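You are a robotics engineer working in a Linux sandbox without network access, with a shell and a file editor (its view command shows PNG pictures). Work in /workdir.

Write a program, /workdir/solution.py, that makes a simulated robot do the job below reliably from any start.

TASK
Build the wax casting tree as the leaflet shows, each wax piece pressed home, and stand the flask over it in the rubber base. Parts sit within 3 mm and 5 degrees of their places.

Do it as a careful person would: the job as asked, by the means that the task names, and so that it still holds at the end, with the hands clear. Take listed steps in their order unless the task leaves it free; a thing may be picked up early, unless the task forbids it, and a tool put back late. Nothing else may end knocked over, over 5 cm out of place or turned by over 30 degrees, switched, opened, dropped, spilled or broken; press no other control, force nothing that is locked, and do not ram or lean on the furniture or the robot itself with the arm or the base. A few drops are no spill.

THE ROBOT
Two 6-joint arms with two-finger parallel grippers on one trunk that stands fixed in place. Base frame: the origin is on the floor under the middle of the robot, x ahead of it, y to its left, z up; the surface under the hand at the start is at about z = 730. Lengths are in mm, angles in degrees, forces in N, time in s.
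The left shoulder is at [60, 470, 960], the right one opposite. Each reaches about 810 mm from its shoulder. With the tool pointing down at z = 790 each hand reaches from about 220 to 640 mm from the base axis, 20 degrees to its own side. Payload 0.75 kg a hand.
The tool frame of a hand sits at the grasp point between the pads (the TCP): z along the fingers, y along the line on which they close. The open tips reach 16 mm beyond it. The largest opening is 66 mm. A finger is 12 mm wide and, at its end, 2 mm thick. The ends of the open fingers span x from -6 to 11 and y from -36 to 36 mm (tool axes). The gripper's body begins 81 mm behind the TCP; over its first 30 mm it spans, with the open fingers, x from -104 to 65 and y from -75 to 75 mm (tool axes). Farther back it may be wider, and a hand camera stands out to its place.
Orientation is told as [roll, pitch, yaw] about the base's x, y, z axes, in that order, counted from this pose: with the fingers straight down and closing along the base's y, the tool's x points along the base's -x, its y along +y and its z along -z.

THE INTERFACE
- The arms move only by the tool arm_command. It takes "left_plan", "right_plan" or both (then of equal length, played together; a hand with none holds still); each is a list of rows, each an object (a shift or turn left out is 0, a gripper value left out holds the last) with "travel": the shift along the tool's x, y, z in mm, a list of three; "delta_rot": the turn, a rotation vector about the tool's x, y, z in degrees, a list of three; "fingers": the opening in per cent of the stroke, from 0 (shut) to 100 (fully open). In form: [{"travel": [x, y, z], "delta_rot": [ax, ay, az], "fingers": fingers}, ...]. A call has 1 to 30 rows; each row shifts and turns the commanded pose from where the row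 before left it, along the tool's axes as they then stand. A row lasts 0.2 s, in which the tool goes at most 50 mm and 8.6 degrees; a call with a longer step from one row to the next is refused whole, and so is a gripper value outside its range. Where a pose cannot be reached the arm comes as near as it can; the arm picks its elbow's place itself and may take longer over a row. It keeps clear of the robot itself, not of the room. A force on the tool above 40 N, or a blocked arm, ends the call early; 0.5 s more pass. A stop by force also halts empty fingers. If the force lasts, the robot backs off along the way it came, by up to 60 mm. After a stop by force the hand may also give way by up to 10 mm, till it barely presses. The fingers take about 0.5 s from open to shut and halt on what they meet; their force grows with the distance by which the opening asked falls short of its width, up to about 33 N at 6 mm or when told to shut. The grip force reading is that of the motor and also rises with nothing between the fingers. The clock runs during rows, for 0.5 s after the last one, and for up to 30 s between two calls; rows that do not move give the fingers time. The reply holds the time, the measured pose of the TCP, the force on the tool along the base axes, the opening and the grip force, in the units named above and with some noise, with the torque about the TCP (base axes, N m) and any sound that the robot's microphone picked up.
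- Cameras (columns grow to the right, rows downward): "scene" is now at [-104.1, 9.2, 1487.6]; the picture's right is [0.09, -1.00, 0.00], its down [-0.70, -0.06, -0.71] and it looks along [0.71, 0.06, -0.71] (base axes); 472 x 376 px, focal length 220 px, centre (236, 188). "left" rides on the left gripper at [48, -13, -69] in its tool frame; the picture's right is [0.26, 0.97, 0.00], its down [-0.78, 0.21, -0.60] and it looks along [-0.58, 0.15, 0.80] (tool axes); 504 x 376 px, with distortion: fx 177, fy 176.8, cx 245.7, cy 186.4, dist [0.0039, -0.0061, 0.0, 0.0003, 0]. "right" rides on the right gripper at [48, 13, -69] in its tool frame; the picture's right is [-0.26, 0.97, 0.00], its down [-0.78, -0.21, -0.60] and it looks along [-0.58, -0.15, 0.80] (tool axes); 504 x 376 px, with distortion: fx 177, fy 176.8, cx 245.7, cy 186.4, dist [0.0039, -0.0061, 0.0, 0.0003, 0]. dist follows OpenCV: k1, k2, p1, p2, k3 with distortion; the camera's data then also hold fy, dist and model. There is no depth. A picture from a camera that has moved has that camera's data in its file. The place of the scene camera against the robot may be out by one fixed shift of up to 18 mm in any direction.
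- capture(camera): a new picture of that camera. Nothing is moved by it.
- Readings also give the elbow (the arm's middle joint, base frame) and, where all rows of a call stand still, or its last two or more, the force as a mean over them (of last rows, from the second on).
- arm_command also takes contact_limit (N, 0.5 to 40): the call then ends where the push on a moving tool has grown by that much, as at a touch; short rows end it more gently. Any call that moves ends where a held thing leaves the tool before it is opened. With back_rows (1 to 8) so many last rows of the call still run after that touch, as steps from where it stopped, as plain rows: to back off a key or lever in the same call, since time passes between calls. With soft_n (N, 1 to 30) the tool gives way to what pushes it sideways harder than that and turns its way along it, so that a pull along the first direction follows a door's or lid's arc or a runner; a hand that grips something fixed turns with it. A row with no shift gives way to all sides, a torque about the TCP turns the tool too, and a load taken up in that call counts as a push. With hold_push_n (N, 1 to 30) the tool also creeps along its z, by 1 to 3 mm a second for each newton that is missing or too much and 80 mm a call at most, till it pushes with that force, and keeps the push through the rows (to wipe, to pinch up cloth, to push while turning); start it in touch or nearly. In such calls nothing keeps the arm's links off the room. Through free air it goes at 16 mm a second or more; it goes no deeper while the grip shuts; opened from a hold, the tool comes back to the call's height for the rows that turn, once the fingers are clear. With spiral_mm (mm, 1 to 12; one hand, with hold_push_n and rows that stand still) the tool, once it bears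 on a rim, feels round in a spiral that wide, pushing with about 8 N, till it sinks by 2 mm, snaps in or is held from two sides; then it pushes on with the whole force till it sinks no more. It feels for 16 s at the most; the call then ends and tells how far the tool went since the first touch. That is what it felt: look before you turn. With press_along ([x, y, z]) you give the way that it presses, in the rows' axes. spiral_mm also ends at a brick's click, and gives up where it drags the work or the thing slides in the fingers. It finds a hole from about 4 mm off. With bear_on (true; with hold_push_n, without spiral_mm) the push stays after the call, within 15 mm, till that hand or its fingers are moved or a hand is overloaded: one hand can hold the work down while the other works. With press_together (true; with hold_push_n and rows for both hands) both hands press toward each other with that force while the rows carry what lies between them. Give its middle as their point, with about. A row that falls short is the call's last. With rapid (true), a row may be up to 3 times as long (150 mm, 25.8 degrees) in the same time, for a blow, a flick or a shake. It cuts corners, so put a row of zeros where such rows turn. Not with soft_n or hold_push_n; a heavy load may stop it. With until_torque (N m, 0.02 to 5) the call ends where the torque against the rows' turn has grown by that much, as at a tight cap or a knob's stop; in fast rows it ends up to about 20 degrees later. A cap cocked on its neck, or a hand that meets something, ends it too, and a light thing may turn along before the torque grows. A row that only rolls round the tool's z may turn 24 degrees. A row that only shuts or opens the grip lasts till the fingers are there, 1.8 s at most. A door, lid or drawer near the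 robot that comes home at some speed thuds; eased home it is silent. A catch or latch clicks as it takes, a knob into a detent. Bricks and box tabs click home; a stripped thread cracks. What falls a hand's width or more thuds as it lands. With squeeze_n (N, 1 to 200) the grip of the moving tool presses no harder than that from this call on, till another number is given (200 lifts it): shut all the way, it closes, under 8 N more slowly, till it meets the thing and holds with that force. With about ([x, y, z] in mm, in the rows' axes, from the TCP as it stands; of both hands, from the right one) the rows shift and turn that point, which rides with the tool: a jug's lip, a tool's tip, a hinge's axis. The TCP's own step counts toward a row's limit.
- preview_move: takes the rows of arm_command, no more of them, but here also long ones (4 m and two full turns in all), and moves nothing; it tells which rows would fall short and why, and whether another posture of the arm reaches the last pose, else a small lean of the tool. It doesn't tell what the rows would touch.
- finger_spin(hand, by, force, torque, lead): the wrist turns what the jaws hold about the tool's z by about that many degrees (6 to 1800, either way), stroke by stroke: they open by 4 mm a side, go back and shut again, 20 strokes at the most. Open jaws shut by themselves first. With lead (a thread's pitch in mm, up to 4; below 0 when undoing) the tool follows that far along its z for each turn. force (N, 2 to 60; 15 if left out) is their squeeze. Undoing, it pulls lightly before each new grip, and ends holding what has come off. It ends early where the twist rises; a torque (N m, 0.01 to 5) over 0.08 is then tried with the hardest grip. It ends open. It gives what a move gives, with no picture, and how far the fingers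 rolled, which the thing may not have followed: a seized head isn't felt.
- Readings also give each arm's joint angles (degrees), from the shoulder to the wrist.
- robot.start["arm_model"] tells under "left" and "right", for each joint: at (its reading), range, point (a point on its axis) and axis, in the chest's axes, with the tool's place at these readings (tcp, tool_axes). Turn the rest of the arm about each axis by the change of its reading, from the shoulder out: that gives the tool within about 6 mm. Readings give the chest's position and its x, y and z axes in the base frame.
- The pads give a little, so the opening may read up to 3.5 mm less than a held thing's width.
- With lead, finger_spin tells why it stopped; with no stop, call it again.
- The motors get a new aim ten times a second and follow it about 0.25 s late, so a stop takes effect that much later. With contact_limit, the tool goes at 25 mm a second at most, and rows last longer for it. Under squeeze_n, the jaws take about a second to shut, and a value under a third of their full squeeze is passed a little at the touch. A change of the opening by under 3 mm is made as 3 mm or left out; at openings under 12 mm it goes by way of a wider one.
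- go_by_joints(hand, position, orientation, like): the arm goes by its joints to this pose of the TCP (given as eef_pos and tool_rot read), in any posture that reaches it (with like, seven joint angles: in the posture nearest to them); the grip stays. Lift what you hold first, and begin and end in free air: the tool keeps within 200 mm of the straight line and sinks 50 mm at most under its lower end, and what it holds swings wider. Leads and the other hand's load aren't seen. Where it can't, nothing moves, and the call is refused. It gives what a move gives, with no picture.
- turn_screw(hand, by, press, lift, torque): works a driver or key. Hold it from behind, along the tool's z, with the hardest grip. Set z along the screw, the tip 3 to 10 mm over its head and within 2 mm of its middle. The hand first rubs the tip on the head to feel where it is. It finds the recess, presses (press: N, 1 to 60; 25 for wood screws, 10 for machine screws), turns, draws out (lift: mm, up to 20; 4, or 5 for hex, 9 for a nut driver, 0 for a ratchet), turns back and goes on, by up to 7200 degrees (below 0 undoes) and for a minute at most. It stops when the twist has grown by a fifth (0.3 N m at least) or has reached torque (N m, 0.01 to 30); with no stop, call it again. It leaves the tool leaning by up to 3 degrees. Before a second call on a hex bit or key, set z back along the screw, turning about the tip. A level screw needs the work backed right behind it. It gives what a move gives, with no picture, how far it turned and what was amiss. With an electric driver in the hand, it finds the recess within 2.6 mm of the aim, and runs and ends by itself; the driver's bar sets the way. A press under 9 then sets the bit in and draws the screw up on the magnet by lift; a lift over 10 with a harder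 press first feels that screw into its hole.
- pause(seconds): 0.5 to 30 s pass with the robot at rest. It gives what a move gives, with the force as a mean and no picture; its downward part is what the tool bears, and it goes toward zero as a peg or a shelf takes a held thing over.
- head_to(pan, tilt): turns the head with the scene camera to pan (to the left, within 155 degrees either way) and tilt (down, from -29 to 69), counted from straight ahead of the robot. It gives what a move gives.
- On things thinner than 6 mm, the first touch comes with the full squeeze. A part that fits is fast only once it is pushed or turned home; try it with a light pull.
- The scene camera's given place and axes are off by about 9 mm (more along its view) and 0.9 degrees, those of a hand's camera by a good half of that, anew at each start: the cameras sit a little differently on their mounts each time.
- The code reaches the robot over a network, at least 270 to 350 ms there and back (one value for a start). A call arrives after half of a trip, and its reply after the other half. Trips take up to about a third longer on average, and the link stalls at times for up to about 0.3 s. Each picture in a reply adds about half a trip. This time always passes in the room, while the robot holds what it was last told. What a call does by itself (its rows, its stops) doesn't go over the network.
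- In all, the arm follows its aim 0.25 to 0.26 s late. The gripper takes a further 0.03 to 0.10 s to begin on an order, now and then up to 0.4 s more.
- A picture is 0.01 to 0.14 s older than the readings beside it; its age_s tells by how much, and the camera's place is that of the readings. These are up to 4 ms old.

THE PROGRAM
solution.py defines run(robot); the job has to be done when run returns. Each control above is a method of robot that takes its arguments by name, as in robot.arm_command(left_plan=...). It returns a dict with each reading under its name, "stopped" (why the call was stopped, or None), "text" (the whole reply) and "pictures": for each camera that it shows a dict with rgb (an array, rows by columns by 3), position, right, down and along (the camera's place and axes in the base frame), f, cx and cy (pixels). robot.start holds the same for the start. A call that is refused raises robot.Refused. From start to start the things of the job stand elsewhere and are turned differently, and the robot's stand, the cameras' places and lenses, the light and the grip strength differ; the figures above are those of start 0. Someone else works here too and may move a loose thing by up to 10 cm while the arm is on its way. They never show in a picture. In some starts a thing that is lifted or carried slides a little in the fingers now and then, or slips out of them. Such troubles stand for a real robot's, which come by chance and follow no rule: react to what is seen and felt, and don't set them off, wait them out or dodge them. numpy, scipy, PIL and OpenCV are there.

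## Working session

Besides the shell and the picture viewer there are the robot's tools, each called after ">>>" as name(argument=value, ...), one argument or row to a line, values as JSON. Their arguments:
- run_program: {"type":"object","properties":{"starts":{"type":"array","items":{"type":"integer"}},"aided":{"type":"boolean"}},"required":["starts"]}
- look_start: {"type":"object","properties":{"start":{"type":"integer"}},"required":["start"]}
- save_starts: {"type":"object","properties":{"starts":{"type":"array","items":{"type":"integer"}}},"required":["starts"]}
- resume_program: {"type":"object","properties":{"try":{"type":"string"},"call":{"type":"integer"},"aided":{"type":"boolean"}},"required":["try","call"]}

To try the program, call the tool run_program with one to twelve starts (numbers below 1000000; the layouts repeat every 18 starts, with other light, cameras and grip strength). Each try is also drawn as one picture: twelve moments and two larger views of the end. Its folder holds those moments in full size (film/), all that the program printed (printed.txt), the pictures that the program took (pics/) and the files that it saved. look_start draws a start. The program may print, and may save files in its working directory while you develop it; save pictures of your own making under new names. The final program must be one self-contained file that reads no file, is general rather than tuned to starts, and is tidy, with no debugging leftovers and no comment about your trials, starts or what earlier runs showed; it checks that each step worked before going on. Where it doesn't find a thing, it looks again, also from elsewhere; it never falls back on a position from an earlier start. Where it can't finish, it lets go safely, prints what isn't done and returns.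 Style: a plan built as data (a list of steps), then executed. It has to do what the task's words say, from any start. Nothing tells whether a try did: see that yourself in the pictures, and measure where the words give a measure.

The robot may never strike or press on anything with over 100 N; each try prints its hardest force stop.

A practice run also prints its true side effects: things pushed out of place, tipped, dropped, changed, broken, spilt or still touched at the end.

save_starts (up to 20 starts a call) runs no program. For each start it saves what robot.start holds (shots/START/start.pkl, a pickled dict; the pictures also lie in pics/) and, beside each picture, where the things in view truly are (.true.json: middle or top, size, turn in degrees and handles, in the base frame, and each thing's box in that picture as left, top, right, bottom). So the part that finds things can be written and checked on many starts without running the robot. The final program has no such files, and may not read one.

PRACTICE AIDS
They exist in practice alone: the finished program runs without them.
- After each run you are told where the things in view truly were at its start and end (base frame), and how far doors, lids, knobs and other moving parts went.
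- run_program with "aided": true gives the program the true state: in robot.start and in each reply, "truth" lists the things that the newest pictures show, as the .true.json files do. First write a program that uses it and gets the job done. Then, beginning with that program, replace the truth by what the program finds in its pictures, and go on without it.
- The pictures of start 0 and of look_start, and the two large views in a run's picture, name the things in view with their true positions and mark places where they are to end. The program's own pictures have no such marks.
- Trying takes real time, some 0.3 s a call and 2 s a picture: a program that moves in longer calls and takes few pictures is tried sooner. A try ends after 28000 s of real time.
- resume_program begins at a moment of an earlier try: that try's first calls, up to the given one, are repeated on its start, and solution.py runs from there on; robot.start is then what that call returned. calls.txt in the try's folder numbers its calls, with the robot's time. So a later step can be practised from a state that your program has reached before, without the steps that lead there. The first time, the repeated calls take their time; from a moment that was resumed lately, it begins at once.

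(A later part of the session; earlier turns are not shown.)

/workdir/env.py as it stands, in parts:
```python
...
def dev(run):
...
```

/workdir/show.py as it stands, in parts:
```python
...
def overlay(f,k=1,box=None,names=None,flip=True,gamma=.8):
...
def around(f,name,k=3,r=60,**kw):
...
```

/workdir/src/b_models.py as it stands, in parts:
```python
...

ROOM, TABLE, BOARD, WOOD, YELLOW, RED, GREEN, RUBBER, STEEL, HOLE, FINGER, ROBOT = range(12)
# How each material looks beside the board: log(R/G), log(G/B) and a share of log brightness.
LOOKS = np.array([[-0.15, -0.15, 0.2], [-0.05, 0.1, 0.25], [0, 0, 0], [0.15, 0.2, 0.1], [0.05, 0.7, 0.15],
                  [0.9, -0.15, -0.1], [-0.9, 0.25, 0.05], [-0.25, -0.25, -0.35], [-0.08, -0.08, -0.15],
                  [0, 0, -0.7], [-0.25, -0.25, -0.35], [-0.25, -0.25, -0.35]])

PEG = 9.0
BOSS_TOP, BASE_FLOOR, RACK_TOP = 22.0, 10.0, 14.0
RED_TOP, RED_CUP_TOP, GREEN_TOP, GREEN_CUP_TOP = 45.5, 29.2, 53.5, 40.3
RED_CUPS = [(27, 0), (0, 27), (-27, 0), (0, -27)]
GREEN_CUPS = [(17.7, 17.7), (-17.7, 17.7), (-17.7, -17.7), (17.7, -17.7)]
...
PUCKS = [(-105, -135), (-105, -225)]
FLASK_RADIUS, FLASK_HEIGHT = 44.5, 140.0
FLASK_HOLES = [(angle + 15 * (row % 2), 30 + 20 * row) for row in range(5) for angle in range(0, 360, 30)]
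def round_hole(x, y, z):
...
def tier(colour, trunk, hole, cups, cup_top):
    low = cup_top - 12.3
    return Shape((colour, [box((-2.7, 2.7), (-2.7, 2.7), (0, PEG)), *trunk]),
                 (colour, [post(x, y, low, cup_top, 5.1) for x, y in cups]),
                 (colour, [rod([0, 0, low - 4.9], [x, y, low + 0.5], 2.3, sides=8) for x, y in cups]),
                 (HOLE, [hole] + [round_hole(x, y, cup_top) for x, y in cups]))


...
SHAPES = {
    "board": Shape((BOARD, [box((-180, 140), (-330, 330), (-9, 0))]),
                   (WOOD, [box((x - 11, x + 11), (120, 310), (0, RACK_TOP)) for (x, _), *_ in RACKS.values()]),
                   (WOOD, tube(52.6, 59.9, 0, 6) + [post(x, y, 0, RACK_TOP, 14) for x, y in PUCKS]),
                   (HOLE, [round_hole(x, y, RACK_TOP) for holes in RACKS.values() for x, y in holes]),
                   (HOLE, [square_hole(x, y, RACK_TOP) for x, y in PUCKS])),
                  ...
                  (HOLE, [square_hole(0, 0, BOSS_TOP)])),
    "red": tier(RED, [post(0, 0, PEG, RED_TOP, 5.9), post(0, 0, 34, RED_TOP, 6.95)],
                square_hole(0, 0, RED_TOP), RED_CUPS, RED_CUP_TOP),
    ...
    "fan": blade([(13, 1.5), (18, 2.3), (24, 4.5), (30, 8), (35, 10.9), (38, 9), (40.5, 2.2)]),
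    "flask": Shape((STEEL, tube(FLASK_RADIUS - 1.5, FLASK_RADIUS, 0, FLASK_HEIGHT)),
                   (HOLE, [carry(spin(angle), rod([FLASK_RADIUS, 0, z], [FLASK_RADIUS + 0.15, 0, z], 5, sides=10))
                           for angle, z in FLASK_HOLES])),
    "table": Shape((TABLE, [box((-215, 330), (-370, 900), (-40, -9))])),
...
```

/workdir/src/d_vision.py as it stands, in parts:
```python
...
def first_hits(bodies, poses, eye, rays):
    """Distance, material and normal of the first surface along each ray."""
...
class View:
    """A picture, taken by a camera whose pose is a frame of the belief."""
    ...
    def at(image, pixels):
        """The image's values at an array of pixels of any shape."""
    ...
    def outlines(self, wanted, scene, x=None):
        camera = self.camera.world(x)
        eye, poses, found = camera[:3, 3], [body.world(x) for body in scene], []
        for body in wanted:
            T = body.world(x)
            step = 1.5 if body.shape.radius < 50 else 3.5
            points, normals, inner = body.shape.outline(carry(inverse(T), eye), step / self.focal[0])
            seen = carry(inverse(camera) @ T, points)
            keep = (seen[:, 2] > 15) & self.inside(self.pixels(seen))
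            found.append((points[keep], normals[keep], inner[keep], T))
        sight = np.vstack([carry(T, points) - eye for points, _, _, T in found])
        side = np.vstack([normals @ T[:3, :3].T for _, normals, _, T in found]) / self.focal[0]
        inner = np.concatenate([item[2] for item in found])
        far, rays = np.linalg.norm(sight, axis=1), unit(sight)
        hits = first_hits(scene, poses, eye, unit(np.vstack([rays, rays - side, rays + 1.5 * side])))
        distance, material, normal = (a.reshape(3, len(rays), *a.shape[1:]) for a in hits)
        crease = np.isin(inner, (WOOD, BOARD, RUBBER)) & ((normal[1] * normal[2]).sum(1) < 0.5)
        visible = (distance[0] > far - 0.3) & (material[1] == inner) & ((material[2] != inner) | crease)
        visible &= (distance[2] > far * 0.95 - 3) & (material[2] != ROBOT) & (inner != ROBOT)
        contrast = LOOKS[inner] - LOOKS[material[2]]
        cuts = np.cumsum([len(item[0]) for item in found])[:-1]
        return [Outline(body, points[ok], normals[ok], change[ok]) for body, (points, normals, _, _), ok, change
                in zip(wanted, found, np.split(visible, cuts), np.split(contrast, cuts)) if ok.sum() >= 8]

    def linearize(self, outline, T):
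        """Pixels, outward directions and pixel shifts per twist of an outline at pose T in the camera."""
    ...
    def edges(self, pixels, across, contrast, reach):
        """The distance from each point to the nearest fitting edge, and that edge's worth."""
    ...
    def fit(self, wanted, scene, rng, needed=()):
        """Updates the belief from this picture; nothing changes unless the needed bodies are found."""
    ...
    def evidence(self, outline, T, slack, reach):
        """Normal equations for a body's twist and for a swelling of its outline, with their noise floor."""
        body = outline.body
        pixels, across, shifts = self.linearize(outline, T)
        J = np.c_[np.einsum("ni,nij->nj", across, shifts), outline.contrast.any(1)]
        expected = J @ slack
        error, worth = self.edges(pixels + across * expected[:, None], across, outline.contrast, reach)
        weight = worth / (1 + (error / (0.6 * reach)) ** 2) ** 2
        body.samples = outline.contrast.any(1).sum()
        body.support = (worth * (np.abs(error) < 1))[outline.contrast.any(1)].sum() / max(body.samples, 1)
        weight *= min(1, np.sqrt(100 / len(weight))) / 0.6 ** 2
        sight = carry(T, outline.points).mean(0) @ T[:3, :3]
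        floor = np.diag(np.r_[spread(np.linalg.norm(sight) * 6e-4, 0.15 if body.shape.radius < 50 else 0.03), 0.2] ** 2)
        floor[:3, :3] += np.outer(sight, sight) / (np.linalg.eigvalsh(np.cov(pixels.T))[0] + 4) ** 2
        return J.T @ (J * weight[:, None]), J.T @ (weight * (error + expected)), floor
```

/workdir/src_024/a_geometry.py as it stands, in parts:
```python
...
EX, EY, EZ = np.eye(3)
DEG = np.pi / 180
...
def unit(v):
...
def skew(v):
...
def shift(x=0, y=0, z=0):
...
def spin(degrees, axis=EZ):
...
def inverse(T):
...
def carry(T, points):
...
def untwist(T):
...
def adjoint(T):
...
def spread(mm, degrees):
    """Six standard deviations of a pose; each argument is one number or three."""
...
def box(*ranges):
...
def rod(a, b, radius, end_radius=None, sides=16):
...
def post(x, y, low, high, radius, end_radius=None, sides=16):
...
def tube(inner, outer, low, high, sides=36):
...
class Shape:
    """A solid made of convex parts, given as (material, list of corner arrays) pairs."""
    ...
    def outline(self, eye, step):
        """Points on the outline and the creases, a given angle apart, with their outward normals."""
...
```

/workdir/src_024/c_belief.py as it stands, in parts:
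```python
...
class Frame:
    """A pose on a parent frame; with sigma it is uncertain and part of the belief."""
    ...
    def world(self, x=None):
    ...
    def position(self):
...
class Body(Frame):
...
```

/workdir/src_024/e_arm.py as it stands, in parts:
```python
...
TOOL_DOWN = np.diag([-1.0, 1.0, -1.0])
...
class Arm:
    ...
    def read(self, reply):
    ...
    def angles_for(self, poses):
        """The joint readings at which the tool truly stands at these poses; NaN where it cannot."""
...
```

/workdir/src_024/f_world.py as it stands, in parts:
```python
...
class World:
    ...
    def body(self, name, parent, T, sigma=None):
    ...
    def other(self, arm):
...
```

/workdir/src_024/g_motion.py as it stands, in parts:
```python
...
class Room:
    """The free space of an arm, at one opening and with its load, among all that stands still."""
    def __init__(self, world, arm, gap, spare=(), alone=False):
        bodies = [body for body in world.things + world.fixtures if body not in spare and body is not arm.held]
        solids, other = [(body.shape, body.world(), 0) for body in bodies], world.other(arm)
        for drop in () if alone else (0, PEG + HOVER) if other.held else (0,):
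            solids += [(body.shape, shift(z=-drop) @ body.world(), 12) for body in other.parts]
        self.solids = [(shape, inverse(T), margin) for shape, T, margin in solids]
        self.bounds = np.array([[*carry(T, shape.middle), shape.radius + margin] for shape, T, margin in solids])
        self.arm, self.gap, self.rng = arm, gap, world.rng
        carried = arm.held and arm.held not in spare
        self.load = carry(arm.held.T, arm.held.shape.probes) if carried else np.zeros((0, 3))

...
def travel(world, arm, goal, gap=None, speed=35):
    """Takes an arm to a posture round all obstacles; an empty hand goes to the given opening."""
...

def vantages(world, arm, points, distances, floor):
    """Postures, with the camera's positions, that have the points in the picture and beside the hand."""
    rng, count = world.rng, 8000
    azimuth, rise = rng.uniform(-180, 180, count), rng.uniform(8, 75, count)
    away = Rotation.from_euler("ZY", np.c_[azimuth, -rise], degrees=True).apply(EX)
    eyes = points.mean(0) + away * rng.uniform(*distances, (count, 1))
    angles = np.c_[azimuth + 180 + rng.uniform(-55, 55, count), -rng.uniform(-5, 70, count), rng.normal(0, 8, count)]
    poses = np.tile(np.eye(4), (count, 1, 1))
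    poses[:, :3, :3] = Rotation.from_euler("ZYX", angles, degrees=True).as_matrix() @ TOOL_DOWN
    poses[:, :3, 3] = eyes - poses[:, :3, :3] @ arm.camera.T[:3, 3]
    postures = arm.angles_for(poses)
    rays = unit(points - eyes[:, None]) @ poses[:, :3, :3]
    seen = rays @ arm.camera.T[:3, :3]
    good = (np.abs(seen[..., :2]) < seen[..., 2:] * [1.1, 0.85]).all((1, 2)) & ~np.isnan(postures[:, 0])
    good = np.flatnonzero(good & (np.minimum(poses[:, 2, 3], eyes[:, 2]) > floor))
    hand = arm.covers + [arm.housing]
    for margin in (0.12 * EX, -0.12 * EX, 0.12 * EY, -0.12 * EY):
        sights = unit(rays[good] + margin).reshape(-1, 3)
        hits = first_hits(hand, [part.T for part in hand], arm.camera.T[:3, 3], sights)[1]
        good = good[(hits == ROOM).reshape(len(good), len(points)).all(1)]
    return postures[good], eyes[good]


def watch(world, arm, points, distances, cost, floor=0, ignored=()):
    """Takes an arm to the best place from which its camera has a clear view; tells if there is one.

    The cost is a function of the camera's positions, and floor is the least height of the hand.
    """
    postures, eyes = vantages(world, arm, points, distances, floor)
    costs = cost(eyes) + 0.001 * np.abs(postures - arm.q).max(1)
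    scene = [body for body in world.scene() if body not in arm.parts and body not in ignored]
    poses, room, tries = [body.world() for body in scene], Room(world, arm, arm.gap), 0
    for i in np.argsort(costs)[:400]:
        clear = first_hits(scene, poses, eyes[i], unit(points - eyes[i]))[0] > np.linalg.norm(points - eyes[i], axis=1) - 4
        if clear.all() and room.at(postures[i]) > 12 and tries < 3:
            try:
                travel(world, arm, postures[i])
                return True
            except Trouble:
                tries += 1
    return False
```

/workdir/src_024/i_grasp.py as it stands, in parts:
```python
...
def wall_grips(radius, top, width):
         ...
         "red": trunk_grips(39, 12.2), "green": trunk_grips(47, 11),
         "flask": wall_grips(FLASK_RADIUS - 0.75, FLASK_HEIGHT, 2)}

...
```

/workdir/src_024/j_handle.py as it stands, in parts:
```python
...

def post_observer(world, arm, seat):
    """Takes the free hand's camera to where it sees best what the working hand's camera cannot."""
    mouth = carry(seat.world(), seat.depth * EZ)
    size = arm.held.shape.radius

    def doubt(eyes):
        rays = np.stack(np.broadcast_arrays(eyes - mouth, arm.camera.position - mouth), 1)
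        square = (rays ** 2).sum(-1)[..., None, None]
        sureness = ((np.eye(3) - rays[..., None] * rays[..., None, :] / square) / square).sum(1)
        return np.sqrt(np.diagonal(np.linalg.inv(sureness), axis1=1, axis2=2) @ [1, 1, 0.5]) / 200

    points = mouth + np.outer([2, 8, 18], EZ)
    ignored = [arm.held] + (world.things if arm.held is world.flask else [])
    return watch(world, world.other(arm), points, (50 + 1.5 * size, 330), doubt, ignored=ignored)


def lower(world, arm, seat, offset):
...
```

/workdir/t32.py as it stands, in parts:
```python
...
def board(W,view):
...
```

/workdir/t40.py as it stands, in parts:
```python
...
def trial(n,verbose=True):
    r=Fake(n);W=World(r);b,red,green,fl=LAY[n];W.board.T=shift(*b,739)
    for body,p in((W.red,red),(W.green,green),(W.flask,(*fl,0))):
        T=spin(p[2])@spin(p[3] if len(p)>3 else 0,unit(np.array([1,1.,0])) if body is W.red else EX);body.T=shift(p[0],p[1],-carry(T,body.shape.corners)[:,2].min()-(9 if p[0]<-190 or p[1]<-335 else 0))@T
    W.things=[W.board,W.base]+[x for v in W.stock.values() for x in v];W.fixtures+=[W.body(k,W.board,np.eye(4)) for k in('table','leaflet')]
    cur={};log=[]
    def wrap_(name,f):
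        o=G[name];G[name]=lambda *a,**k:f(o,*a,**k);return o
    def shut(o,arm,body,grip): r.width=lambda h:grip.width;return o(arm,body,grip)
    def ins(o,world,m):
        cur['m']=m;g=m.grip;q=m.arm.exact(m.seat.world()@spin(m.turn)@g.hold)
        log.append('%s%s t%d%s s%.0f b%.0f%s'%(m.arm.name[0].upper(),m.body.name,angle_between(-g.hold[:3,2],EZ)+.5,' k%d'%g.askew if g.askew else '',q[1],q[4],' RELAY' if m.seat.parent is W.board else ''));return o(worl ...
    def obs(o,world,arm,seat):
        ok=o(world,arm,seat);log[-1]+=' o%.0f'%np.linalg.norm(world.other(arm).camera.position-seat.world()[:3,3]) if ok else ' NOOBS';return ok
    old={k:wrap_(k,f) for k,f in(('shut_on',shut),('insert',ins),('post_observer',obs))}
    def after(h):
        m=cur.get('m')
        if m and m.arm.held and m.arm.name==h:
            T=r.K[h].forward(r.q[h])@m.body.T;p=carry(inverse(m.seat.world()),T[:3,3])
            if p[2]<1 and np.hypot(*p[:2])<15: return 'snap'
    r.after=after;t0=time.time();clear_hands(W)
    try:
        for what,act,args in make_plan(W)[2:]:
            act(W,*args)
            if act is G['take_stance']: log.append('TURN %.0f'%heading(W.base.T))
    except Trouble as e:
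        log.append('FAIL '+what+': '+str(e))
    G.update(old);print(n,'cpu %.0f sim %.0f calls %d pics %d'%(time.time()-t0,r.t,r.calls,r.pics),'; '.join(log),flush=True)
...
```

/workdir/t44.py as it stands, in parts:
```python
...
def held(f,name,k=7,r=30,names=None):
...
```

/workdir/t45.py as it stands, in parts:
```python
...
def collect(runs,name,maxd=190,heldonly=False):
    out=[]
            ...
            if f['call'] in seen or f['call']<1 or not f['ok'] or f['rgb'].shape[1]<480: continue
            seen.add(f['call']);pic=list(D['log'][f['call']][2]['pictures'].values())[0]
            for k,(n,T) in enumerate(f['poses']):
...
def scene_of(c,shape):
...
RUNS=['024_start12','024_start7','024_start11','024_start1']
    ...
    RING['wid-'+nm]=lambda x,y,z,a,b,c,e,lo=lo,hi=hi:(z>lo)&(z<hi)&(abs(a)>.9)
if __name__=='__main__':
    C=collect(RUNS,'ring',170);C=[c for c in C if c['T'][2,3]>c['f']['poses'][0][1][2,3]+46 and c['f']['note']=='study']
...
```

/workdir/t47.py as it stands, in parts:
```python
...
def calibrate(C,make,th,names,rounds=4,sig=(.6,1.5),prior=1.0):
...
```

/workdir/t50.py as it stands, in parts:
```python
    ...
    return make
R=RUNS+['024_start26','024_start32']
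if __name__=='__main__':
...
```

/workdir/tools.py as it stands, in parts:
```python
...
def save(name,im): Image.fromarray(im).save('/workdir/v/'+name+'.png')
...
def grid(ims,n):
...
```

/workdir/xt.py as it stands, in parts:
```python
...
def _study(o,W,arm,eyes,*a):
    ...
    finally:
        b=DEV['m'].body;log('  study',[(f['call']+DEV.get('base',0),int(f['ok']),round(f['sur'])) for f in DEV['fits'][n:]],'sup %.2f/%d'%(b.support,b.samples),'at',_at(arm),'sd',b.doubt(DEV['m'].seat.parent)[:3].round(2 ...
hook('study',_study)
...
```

```bash
cd /workdir; export OMP_NUM_THREADS=1 OPENBLAS_NUM_THREADS=1; cat > ed.py <<'E'
def sub(f,a,b):
    import glob
    f=glob.glob('/workdir/src/'+f+'*')[0] if len(f)==1 else f
    s=open(f).read();assert s.count(a)==1,(f,a[:60],s.count(a));open(f,'w').write(s.replace(a,b))
def redef(f,name,new):
    "replace a top-level def/class (or method 'Class.meth') by new text"
    import glob,ast
    f=glob.glob('/workdir/src/'+f+'*')[0];s=open(f).read();body=ast.parse(s).body
    for part in name.split('.'):
        node=[n for n in body if getattr(n,'name',None)==part][0];body=node.body
    L=s.split('\n');a=min([node.lineno]+[d.lineno for d in node.decorator_list])-1;b=node.end_lineno
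    if new: L[a:b]=new.strip('\n').split('\n')
    else:
        while b<len(L) and not L[b]: b+=1
        L[a:b]=[]
    open(f,'w').write('\n'.join(L))
E
python3 - <<'E'
from ed import *
sub('d',"""        sight = carry(T, outline.points).mean(0) @ T[:3, :3]
""","""        centre = outline.points.mean(0)
        sight = carry(T, centre) @ T[:3, :3]
        depth = adjoint(shift(*centre)) @ block_diag(sight[:, None], skew(unit(sight)))
""")
sub('d',"""floor[:3, :3] += np.outer(sight, sight) / ""","""floor[:6, :6] += depth @ depth.T / """)
sub('d','''        """Normal equations for a body's twist and for a swelling of its outline, with their noise floor."""''','''        """Normal equations for a body's twist and for a swelling of its outline, with their noise floor.

        The slimmer an outline is, the less it tells of movements along the line of sight.
        """''')
E
python3 t48.py
```

```text
loose
[[-0.4 -0.8 -1.6 -0.9 -1.7]
 [ 0.2 -0.1  0.2  0.2  0.4]
 [-0.7 -1.5 -2.7 -1.4 -3.2]
 [ 0.9  1.   0.9  0.9  0.9]]
[0.36 1.34 0.63 1.71 0.57 1.14]
tight
[[-0.3 -0.4 -0.9 -0.7 -1.3]
 [ 0.2 -0.   0.4  0.2  0.3]
 [-0.5 -0.4 -1.  -1.  -2.2]
 [ 0.9  0.9  0.9  0.9  0.9]]
[0.29 0.99 0.42 1.14 0.57 1.14]
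off10
[[-0.1 -0.3 -1.4 -0.7 -1.8]
 [ 0.2  0.   0.1  0.2  0.2]
 [ 0.2 -0.1 -2.  -0.8 -3. ]
 [ 0.9  1.   0.9  0.9  0.9]]
[0.34 1.27 0.55 1.71 0.57 1.14]
off-10
[[-1.  -2.  -2.2 -1.7 -2.5]
 [ 0.  -0.4  0.1  0.1  0.2]
 [-1.7 -3.8 -4.1 -3.3 -4.8]
 [ 0.9  0.9  0.9  0.8  0.9]]
[0.35 1.27 0.58 1.71 0.57 1.14]
```

```bash
cd /workdir; export OMP_NUM_THREADS=1 OPENBLAS_NUM_THREADS=1; python3 - <<'E'
from ed import *
sub('d',"""        contrast = LOOKS[inner] - LOOKS[material[2]]
""","""        visible &= (inner != HOLE) | ((normal[1] * rays).sum(1) < -0.45)
        contrast = LOOKS[inner] - LOOKS[material[2]]
""")
E
cat > t51.py <<'E'
from t45 import *
def refit(run,call,name,sig=spread(1,.5),k=2,which=None):
    D=dev(run);f=[f for f in D['fits'] if f['call']==call][-1];pic=list(D['log'][call][2]['pictures'].values())[0]
    idx=[i for i,(n,T) in enumerate(f['poses']) if n==name][which or 0]
    c=dict(f=f,k=idx);B,sc=scene_of(c,SHAPES[name]);b=Body(B,name,SHAPES[name],None,f['poses'][idx][1],sig);sc[idx]=b
    v=View(pic,Frame(B,None,f['cam']));v.fit([b],sc,np.random.default_rng(0));pts=[]
    for o in v.outlines([b],sc):
        P,m,_=v.linearize(o,inverse(v.camera.world())@o.body.world());e,w=v.edges(P,m,o.contrast,1.5);ok=o.contrast.any(1);pts.append((name,P[ok],(w*(np.abs(e)<1))[ok]))
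    print(run,call,'sup %.2f/%d'%(b.support,b.samples),untwist(inverse(f['poses'][idx][1])@b.T)*[1,1,1,57,57,57])
    return dict(f,pts=pts)
if __name__=='__main__':
    for r in('024_start26','024_start32'):
        print([(f['call'],f['note'],f['ok']) for f in dev(r)['fits'] if f['note']=='confirm'][:8])
    save('a',grid([overlay(refit(r,c,'flask'),1.5) for r,c in(('024_start26',33),('024_start26',39))],2))
E
python3 t51.py; grep -n "PICK\|confirm" runs/024_start32/trace.txt | head -5
```

```text
[(33, 'confirm', False), (33, 'confirm', False), (35, 'confirm', True), (39, 'confirm', False), (39, 'confirm', False), (41, 'confirm', True), (45, 'confirm', False), (45, 'confirm', False)]
[(30, 'confirm', True), (32, 'confirm', False), (32, 'confirm', False), (34, 'confirm', True), (38, 'confirm', False), (38, 'confirm', False), (40, 'confirm', True), (44, 'confirm', True)]
024_start26 33 sup 0.37/185 [-0.06  0.07  0.38  0.46  0.44 -0.24]
024_start26 39 sup 0.35/176 [-0.71 -2.68 -0.74  0.52 -0.71  0.1 ]
9:[27 84s] PICK right flask at [  69.7 -280.5   -0.2] tilt 20 askew 0 to [ 0.  0. 10.]  cpu 17
10:[30 95s]   confirm flask sup 0.54/117 moved [-1.5 -1.1 -0.9 -0.1 -0.2  0.1] sur 16
12:[32 99s]   confirm flask sup 0.28/183 moved [0. 0. 0. 0. 0. 0.] sur 3
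14:[36 112s] PICK right flask at [  70.4 -280.2   -0.6] tilt 20 askew 0 to [ 0.  0. 10.]  cpu 23
16:[38 120s]   confirm flask sup 0.30/263 moved [0. 0. 0. 0. 0. 0.] sur 6
```

View /workdir/v/a.png

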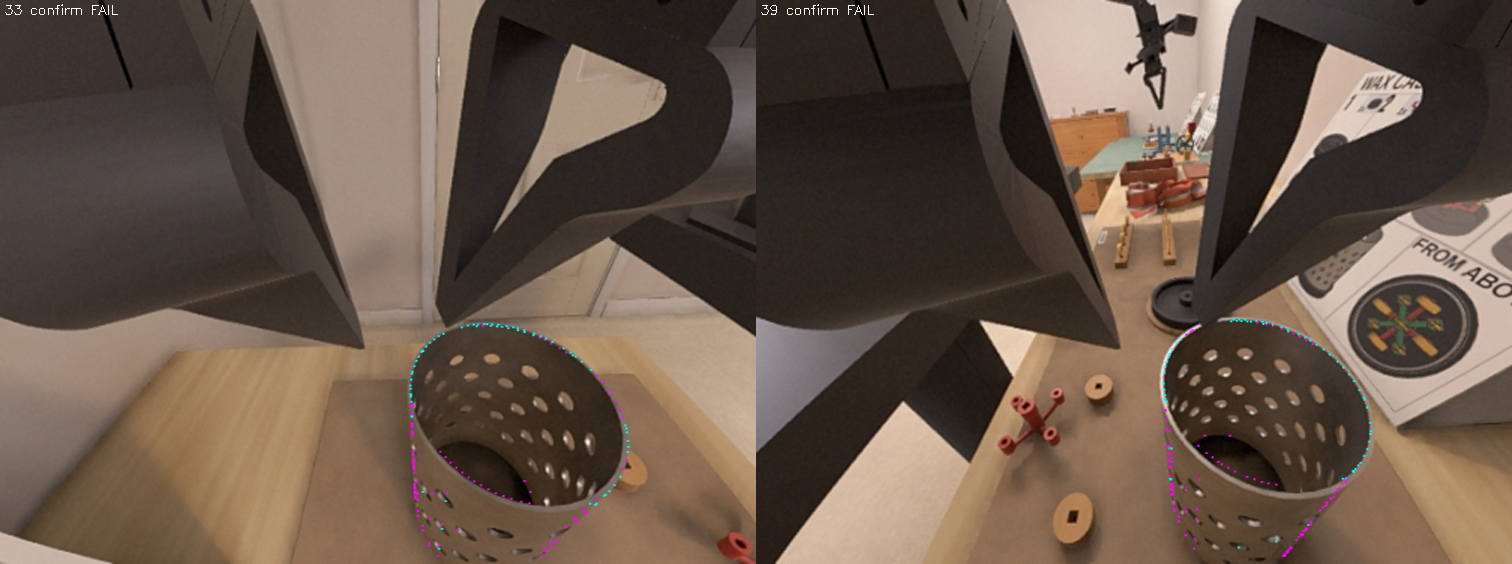

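```bash
cd /workdir; export OMP_NUM_THREADS=1 OPENBLAS_NUM_THREADS=1; python3 - <<'E'
from ed import *
sub('d',"""        contrast = LOOKS[inner] - LOOKS[material[2]]
""","""        contrast = LOOKS[inner] - LOOKS[material[2]]
        contrast[np.linalg.norm(contrast, axis=1) < 0.22] = 0
""")
sub('b',"""    "flask": Shape((STEEL, tube(FLASK_RADIUS - 1.5, FLASK_RADIUS, 0, FLASK_HEIGHT)),
""","""    "flask": Shape((STEEL, tube(FLASK_RADIUS - 1.5, FLASK_RADIUS, 0, FLASK_HEIGHT)),
                   (SHADE, tube(FLASK_RADIUS - 1.6, FLASK_RADIUS - 1.4, 0, FLASK_HEIGHT - 0.1)),
""")
sub('b',"STEEL, HOLE, FINGER, ROBOT = range(12)","STEEL, SHADE, HOLE, FINGER, ROBOT = range(13)")
sub('b',"""                  [0, 0, -0.7], [-0.25""","""                  [-0.08, -0.08, -0.45], [0, 0, -0.7], [-0.25""")
sub('d',"(material[2] != ROBOT) & (inner != ROBOT)","(material[2] != ROBOT) & ~np.isin(inner, (ROBOT, SHADE))")
E
cat > t52.py <<'E'
from t51 import *
ims=[overlay(refit(r,c,'flask'),1) for r,c in(('024_start26',33),('024_start26',39),('024_start32',32),('024_start32',38),('024_start12',16),('024_start7',18))]
save('a',grid(ims,3))
E
grep inspect.flask runs/024_start7/trace.txt; python3 t52.py
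```

```text
[16 47s]  inspect flask [  20. -267.   70.] False [  43.  -253.    -0.    -0.    -0.  -169.9] world [ 600.3 -289.2  813.8] sup 0.06/347
[20 58s]  inspect flask [  62. -228.   70.] True [  40.4 -214.1   -4.1    0.8   -0.3 -150.2] world [ 601.8 -245.7  811.8] sup 0.46/333
024_start26 33 sup 0.84/103 [-0.77 -0.95  1.66  0.14  0.15 -0.01]
024_start26 39 sup 0.70/90 [ 0.42 -1.89  1.41 -0.03 -0.45 -0.09]
024_start32 32 sup 0.61/128 [ 2.26  0.69  2.58 -0.08 -0.24 -0.02]
024_start32 38 sup 0.72/130 [ 0.99 -0.4   0.82  0.03  0.44 -0.02]
024_start12 16 sup 0.70/165 [ 1.03  0.84  0.34  0.12 -0.51 -0.58]Traceback (most recent call last):
  File "/workdir/t52.py", line 2, in <module>
    ims=[overlay(refit(r,c,'flask'),1) for r,c in(('024_start26',33),('024_start26',39),('024_start32',32),('024_start32',38),('024_start12',16),('024_start7',18))]
                 ~~~~~^^^^^^^^^^^^^
  File "/workdir/t51.py", line 4, in refit
    idx=[i for i,(n,T) in enumerate(f['poses']) if n==name][which or 0]
        ~~~~~~~~~~~~~~~~~~~~~~~~~~~~~~~~~~~~~~~~~~~~~~~~~~~^^^^^^^^^^^^
IndexError: list index out of range
```

View /workdir/v/a.png

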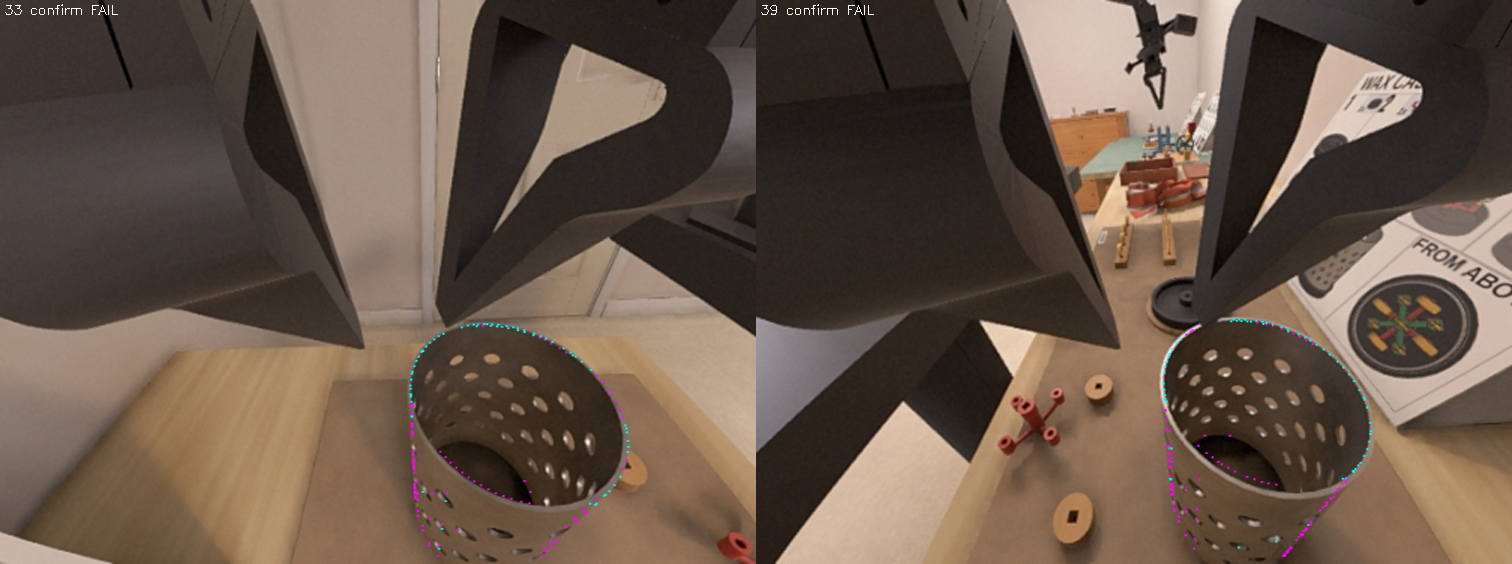

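```bash
cd /workdir; export OMP_NUM_THREADS=1 OPENBLAS_NUM_THREADS=1; cat > t52.py <<'E'
from t51 import *
ims=[around(refit(r,c,'flask',spread((1,1,.2),.2)),'flask',2.5,100) for r,c in(('024_start26',33),('024_start32',32),('024_start12',16))]
save('a',grid(ims,3))
E
python3 t52.py
```

```text
024_start26 33 sup 0.76/115 [-0.22 -0.55  0.57  0.22  0.12  0.03]
024_start32 32 sup 0.42/133 [0.49 1.46 0.26 0.01 0.04 0.05]
024_start12 16 sup 0.67/171 [ 0.18  0.44  0.07  0.07 -0.21 -0.14]
```

View /workdir/v/a.png

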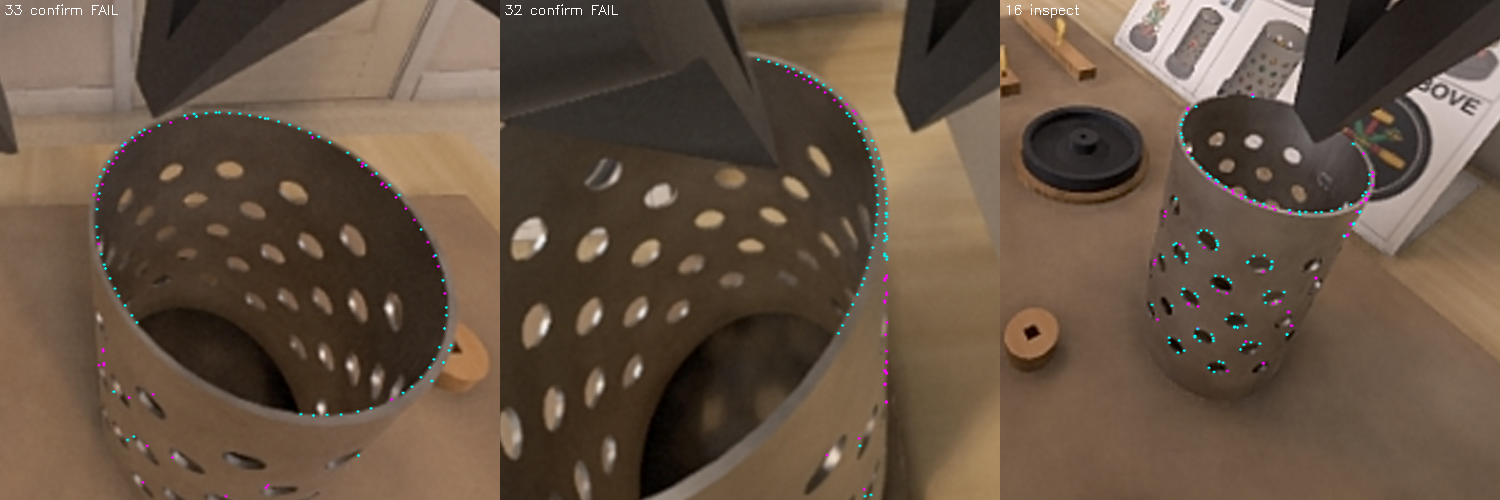

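```bash
cd /workdir; export OMP_NUM_THREADS=1 OPENBLAS_NUM_THREADS=1; cat > t53.py <<'E'
from t47 import *
def flask(R,w,H,hr,z0):
    return Shape((STEEL,tube(R-w,R,0,H)),(SHADE,tube(R-w-.1,R-w+.1,0,H-.1)+[post(0,0,0,.1,R-w)]),(HOLE,[carry(spin(a),rod([R,0,z+z0],[R+.15,0,z+z0],hr,sides=10)) for a,z in FLASK_HOLES]))
def mk(col):
    def make(pw,rt,top,cr,ct,ch,R,ar,az,collar=None,cz=None):
        cups=[R*unit(np.array(c,float)) for c in (RED_CUPS if col==RED else GREEN_CUPS)];low=ct-ch
        trunk=[post(0,0,PEG,top,rt)]+([post(0,0,cz,top,collar)] if collar else [])
        return Shape((col,[box((-pw,pw),(-pw,pw),(0,PEG)),*trunk]),(col,[post(x,y,low,ct,cr) for x,y in cups]),(col,[rod([0,0,low-az],[x,y,low+.5],ar,sides=8) for x,y in cups]),(HOLE,[(square_hole if col==RED else round_hole)(0,0,top)]+[round_hole(x,y,ct) for x,y in cups]))
    return make
if sys.argv[1]=='f':
    C=collect(['024_start26','024_start32','024_start12'],'flask',230);C.sort(key=lambda c:c['d']);print(len(C))
    calibrate(C[:24],flask,[44.5,1.8,140,5,0],'R w H hr z0',rounds=3,sig=(2,.5))
else:
    C=collect(RUNS,'red',150);C=[c for c in C if c['f']['note']=='study' and c['f']['call']<60 or c['f']['note']=='inspect'];print(len(C))
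    calibrate(C[:30],mk(RED),[2.7,5.9,45.5,5.1,29.2,12.3,27,2.3,4.9,6.95,34],'pw rt top cr ct ch R ar az collar cz',rounds=3)
    C=collect(RUNS,'green',150);print(len(C))
    calibrate(C[:30],mk(GREEN),[2.7,5.9,53.5,5.1,40.3,12.3,25.03,2.3,4.9],'pw rt top cr ct ch R ar az',rounds=3)
E
(timeout 570 python3 t53.py f > o1.txt 2>&1 &) ; timeout 570 python3 t53.py t; sleep 20; cat o1.txt
```

```text
25
22 views rms 0.320 swell -0.03 pw=2.77(0.02) rt=5.87(0.02) top=45.44(0.05) cr=5.17(0.01) ct=29.16(0.04) ch=12.53(0.03) R=27.06(0.03) ar=2.27(0.01) az=4.53(0.05) collar=6.78(0.04) cz=33.79(0.15)
34
16 views rms 0.282 swell -0.02 pw=2.70(0.03) rt=5.85(0.02) top=53.51(0.04) cr=5.12(0.01) ct=40.49(0.04) ch=12.54(0.03) R=25.11(0.02) ar=2.23(0.01) az=4.82(0.05)
```

```bash
cd /workdir; sleep 100; cat o1.txt; pgrep -f t53
```

```text
31
17 views rms 0.330 swell 0.00 R=44.15(0.06) w=2.00(0.10) H=140.03(0.02) hr=4.70(0.04) z0=0.30(0.10)
```

```bash
cd /workdir; export OMP_NUM_THREADS=1 OPENBLAS_NUM_THREADS=1; python3 - <<'E'
from ed import *
sub('b',"FLASK_RADIUS, FLASK_HEIGHT = 44.5, 140.0","FLASK_RADIUS, FLASK_BORE, FLASK_HEIGHT = 44.3, 42.3, 140.0")
sub('b',"""tube(FLASK_RADIUS - 1.5, FLASK_RADIUS, 0, FLASK_HEIGHT)),
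                   (SHADE, tube(FLASK_RADIUS - 1.6, FLASK_RADIUS - 1.4, 0, FLASK_HEIGHT - 0.1)),""","""tube(FLASK_BORE, FLASK_RADIUS, 0, FLASK_HEIGHT)),
                   (SHADE, tube(FLASK_BORE - 0.1, FLASK_BORE + 0.1, 0, FLASK_HEIGHT - 0.1)),""")
sub('b',"[FLASK_RADIUS + 0.15, 0, z], 5, sides=10)","[FLASK_RADIUS + 0.15, 0, z], 4.7, sides=10)")
sub('b',"low = cup_top - 12.3","low = cup_top - 12.5")
sub('b',"low - 4.9]","low - 4.7]")
sub('b',"post(0, 0, 34, RED_TOP, 6.95)","post(0, 0, 34, RED_TOP, 6.8)")
sub('b',"45.5, 29.2, 53.5, 40.3","45.5, 29.2, 53.5, 40.5")
sub('i',"wall_grips(FLASK_RADIUS - 0.75,","wall_grips(FLASK_RADIUS - 1,")
sub('g',"body.world(), 12) for body","body.world(), 6) for body")
redef('g','vantages','''
def vantages(world, arm, points, eyes, floor):
    """Postures, turned by chance, that put the camera at the eyes with the points in view beside the hand."""
    rng, count, (x, y, _) = world.rng, len(eyes), (points.mean(0) - eyes).T
    angles = np.c_[np.arctan2(y, x) / DEG + rng.uniform(-55, 55, count), -rng.uniform(-5, 70, count), rng.normal(0, 10, count)]
    poses = np.tile(np.eye(4), (count, 1, 1))
    poses[:, :3, :3] = Rotation.from_euler("ZYX", angles, degrees=True).as_matrix() @ TOOL_DOWN
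    poses[:, :3, 3] = eyes - poses[:, :3, :3] @ arm.camera.T[:3, 3]
    postures = arm.angles_for(poses)
    rays = unit(points - eyes[:, None]) @ poses[:, :3, :3]
    seen = rays @ arm.camera.T[:3, :3]
    good = (np.abs(seen[..., :2]) < seen[..., 2:] * [1.1, 0.85]).all((1, 2)) & ~np.isnan(postures[:, 0])
    good = np.flatnonzero(good & (np.minimum(poses[:, 2, 3], eyes[:, 2]) > floor))
    hand = arm.covers + [arm.housing]
    for margin in (0.12 * EX, -0.12 * EX, 0.12 * EY, -0.12 * EY):
        sights = unit(rays[good] + margin).reshape(-1, 3)
        hits = first_hits(hand, [part.T for part in hand], arm.camera.T[:3, 3], sights)[1]
        good = good[(hits == ROOM).reshape(len(good), len(points)).all(1)]
    return postures[good], eyes[good]
''')
redef('g','watch','''
def watch(world, arm, points, distances, cost, floor=0, ignored=()):
    """Takes an arm to the best place from which its camera has a clear view; tells if there is one.

    The cost is a function of the camera's positions, and floor is the least height of the hand.
    """
    rng, count = world.rng, 3000
    away = Rotation.from_euler("ZY", rng.uniform((-180, -75), (180, -5), (count, 2)), degrees=True).apply(EX)
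    eyes = points.mean(0) + away * rng.uniform(*distances, (count, 1))
    scene = [body for body in world.scene() if body not in arm.parts and body not in ignored]
    poses = [body.world() for body in scene]
    for point in points:
        eyes = eyes[first_hits(scene, poses, point, unit(eyes - point))[0] > np.linalg.norm(eyes - point, axis=1)]
    if not len(eyes):
        return False
    eyes = eyes[np.argsort(cost(eyes))[(rng.random(15000) ** 2 * len(eyes)).astype(int)]]
    postures, eyes = vantages(world, arm, points, eyes, max(floor, world.board.position[2] + 25))
    postures = postures[np.argsort(cost(eyes) + 0.001 * np.abs(postures - arm.q).max(1))]
    room = Room(world, arm, arm.gap)
    free = (postures[i] for i in np.unique((np.linspace(0, 1, 700, endpoint=False) ** 2 * len(postures)).astype(int))
            if len(postures) and room.at(postures[i]) > 12)
    for posture in itertools.islice(free, 3):
        try:
            travel(world, arm, posture)
            return True
        except Trouble:
            continue
    return False
''')
redef('j','post_observer','''
def post_observer(world, arm, seat):
    """Takes the free hand's camera to where it sees best how the held thing leans between the fingers."""
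    mouth, size = carry(seat.world(), seat.depth * EZ), arm.held.shape.radius
    across = arm.tool.world()[:3, 1]

    def doubt(eyes):
        rays = (eyes - mouth)[:, None] / 130
        square = (rays ** 2).sum(-1, keepdims=True)
        sureness = (np.eye(3) - rays * rays.transpose(0, 2, 1) / square) / square + np.outer(across, across)
        return np.sqrt(np.diagonal(np.linalg.inv(sureness + 0.02 * np.eye(3)), axis1=1, axis2=2) @ [1, 1, 0.5]) / 2

    points = mouth + np.outer([1, 10, 22], EZ)
    ignored = [arm.held] + (world.things if arm.held is world.flask else [])
    return watch(world, world.other(arm), points, (50 + 1.5 * size, 330), doubt, ignored=ignored)
''')
s=open('t40.py').read()
s=s.replace("""log[-1]+=' o%.0f'%np.linalg.norm(world.other(arm).camera.position-seat.world()[:3,3])""","""log[-1]+=' o%d,%d,%d'%tuple(world.other(arm).camera.position-seat.world()[:3,3])""")
open('t40.py','w').write(s)
E
(python3 t40.py 0 1 4 6 7 12 > o1.txt 2>&1 &); python3 t40.py 3 9 11 13 15 16; sleep 5; cat o1.txt
```

```text
3 cpu 21 sim 743 calls 209 pics 124 Rred t35 s47 b65 o24,180,48; TURN 0; Lring t42 s58 b42 o-139,-24,45; Lring t42 s58 b44 o-106,-52,31; Lring t42 s50 b35 o-130,12,43; Lring t42 s49 b38 o-110,-54,47; Rgreen t35 s36 b53 o-127,-16,37; Lleaf t42 s49 b42 o-93,-44,60; Lleaf t42 s55 b48 o-78,-51,40; Lleaf t42 s49 b45 o-143,7,35; Lleaf t42 s44 b39 o-125,-24,43; Lfan t37 s49 b50 o-115,-56,46; Rflask t20 s25 b48 o-20,181,63
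9 cpu 20 sim 803 calls 223 pics 132 Rred t35 s52 b67 o57,188,74; TURN 20; Lring t47 s60 b27 o-96,-91,58; Lring t42 s58 b33 o-107,-102,77; Lring t42 s53 b26 o-114,-65,39; Lring t42 s50 b25 o-130,-82,55; Rgreen t35 s40 b51 o-123,34,31; Lleaf t42 s53 b36 o-79,-80,30; Lleaf t47 s54 b32 o-78,-78,32; Lleaf t42 s48 b33 o-123,-57,40; Lleaf t42 s46 b29 o-103,-54,47; Lfan t37 s52 b44 o-98,-74,32; Rflask t20 s34 b51 o-99,138,70
11 cpu 25 sim 976 calls 269 pics 154 Rred t35 s52 b63 o-130,78,155; TURN 0; Lring t42 s51 b53 RELAY o78,-106,110; Rring t22 k-17 s49 b58 o-93,97,37; Rring t32 s50 b56 o-146,89,117; Rring t42 s41 b47 o-124,55,155; Rring t52 k-9 s45 b54 o-131,55,132; Rgreen t35 s47 b67 o-183,21,142; Rleaf t42 s44 b56 o-114,42,77; Rleaf t42 k-9 s39 b51 o-94,71,64; Rleaf t47 k-25 s37 b53 o-146,55,97; Lleaf t42 s42 b53 RELAY o-115,-28,46; Rleaf t42 s42 b57 o-102,78,91; Lfan t42 k17 s46 b52 RELAY o-122,6,54; Rfan t32 s39 b58 o-104,59,68; Rflask t20 s33 b51 o-54,163,66
13 cpu 25 sim 747 calls 208 pics 124 Rred t35 s48 b41 o23,121,68; TURN 0; Lring t42 s44 b36 o-161,18,56; Lring t42 s44 b40 o-139,-37,48; Lring t42 s38 b33 o-86,-51,62; Lring t42 s38 b37 o-145,-4,41; Rgreen t35 s43 b45 o-28,122,39; Lleaf t42 s35 b38 o-90,-39,56; Lleaf t42 s40 b42 o-109,-46,54; Lleaf t42 s36 b42 o-113,-36,50; Lleaf t42 s32 b38 o-111,-31,35; Lfan t37 s35 b43 o-143,-40,46; Rflask t20 s40 b60 o-174,-29,81
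15 cpu 21 sim 842 calls 235 pics 134 Rred t35 s43 b55 o-192,40,132; TURN 0; Rring t27 s40 b47 o-110,67,65; Rring t42 s42 b48 o-101,89,67; Rring t52 s37 b47 o-169,91,46; Rring t47 s37 b48 o-146,64,161; Rgreen t35 s39 b60 o-99,88,64; Rleaf t42 s36 b49 o-113,85,34; Rleaf t42 s31 b45 o-113,81,46; Rleaf t47 k-9 s30 b48 o-140,47,93; Lleaf t42 s35 b30 RELAY o-99,-53,60; Rleaf t42 s34 b51 o-117,60,75; Rfan t42 k-25 s31 b49 o-124,26,76; Rflask t20 s33 b54 o-54,156,86
16 cpu 17 sim 796 calls 223 pics 132 Rred t35 s48 b56 o-132,-14,35; TURN 20; Lring t47 s60 b27 o-114,-59,35; Lring t42 s58 b33 o-113,-79,33; Lring t42 s53 b26 o-115,-56,64; Lring t42 s50 b25 o-146,-65,61; Rgreen t35 s40 b51 o-121,37,74; Lleaf t42 s54 b36 o-84,-67,30; Lleaf t47 s55 b32 o-85,-78,35; Lleaf t42 s48 b33 o-119,-51,50; Lleaf t42 s46 b29 o-124,-46,54; Lfan t37 s53 b45 o-117,-51,39; Rflask t20 s37 b55 o-151,63,80
0 cpu 21 sim 702 calls 204 pics 124 Lred t35 s43 b42 o5,-192,207; TURN 0; Lring t42 s45 b43 o-146,-9,36; Lring t42 s46 b46 o-127,-43,52; Lring t42 s39 b40 o-134,-19,50; Lring t42 s40 b43 o-132,-41,41; Lgreen t35 s39 b47 o-137,-9,32; Lleaf t42 s36 b44 o-111,-67,34; Lleaf t42 s42 b48 o-142,-40,38; Lleaf t42 s38 b49 o-138,-24,67; Lleaf t42 s33 b45 o-132,-25,33; Lfan t37 s36 b49 o-123,-29,44; Rflask t40 s45 b38 o-165,60,37
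1 cpu 24 sim 774 calls 212 pics 124 Rred t35 s41 b49 o-142,-6,48; TURN 0; Lring t42 s58 b42 o-124,-27,43; Lring t42 s58 b44 o-136,-72,79; Lring t42 s50 b35 o107,-41,71; Lring t42 s49 b38 o-121,-25,68; Rgreen t35 s37 b57 o51,124,37; Lleaf t42 s49 b42 o-82,-52,64; Lleaf t42 s55 b48 o-93,-43,33; Lleaf t42 s49 b45 o-139,-7,46; Lleaf t42 s44 b39 o-111,-37,35; Lfan t37 s49 b50 o-155,16,54; Rflask t20 s39 b64 o-4,163,95
4 cpu 16 sim 787 calls 213 pics 124 Rred t35 s43 b50 o-134,78,127; TURN 0; Rring t22 s44 b55 o-112,122,39; Rring t42 s46 b55 o-164,80,125; Rring t42 s38 b49 o-112,104,99; Rring t42 s41 b53 o-153,109,151; Rgreen t35 s31 b33 o-56,165,58; Rleaf t42 s41 b57 o-88,70,39; Rleaf t42 s35 b53 o-109,89,33; Rleaf t42 k-9 s33 b55 o-96,81,73; Rleaf t47 k-25 s40 b59 o-163,57,104; Rfan t47 k-25 s36 b58 o-179,55,103; Rflask t20 s28 b54 o-29,160,85
6 cpu 18 sim 771 calls 219 pics 132 Rred t45 s60 b28 o-72,88,72; TURN 28; Lring t47 s59 b29 o-54,-90,45; Lring t42 s58 b35 o-62,-91,51; Lring t42 s52 b28 o-75,-91,72; Lring t42 s50 b28 o-110,-69,34; Lgreen t35 s53 b39 o-66,-111,46; Lleaf t42 s52 b37 o-63,-97,41; Lleaf t47 s54 b34 o-78,-92,45; Lleaf t42 s48 b35 o-115,-88,39; Lleaf t42 s45 b31 o-78,-98,57; Lfan t37 k17 s52 b45 o-120,-86,46; Rflask t50 s49 b36 o-39,171,46
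7 cpu 22 sim 807 calls 230 pics 140 Rred t35 s55 b32 o-51,124,69; TURN 28; Lring t52 s66 b28 o-69,-77,45; Lring t52 s62 b27 o-92,-108,56; Lring t47 s58 b25 o-58,-89,45; Lring t42 s56 b31 o-114,-83,44; Rgreen t35 s52 b40 o-31,128,39; Lleaf t52 s57 b27 o-92,-75,42; Lleaf t52 s61 b32 o-80,-79,53; Lleaf t42 s56 b40 o-90,-84,34; Lleaf t42 s52 b35 o-140,-49,48; Lfan t42 k17 s58 b44 o-72,-89,38; Rflask t40 s44 b39 o-11,171,65
12 cpu 22 sim 745 calls 212 pics 124 Lred t35 s51 b33 o-142,-162,118; TURN 0; Lring t42 s58 b46 o-142,-31,47; Lring t42 s58 b49 o-130,-58,46; Lring t42 s49 b40 o-134,-26,38; Lring t42 s50 b43 o-154,-7,52; Rgreen t35 s51 b66 o67,113,44; Lleaf t42 s49 b46 o-95,-48,55; Lleaf t42 s55 b52 o-89,-43,33; Lleaf t42 s49 b50 o-137,-25,41; Lleaf t42 s44 b44 o-112,-47,45; Lfan t37 s49 b53 o-120,-29,57; Rflask t20 s38 b57 o-172,10,61
```

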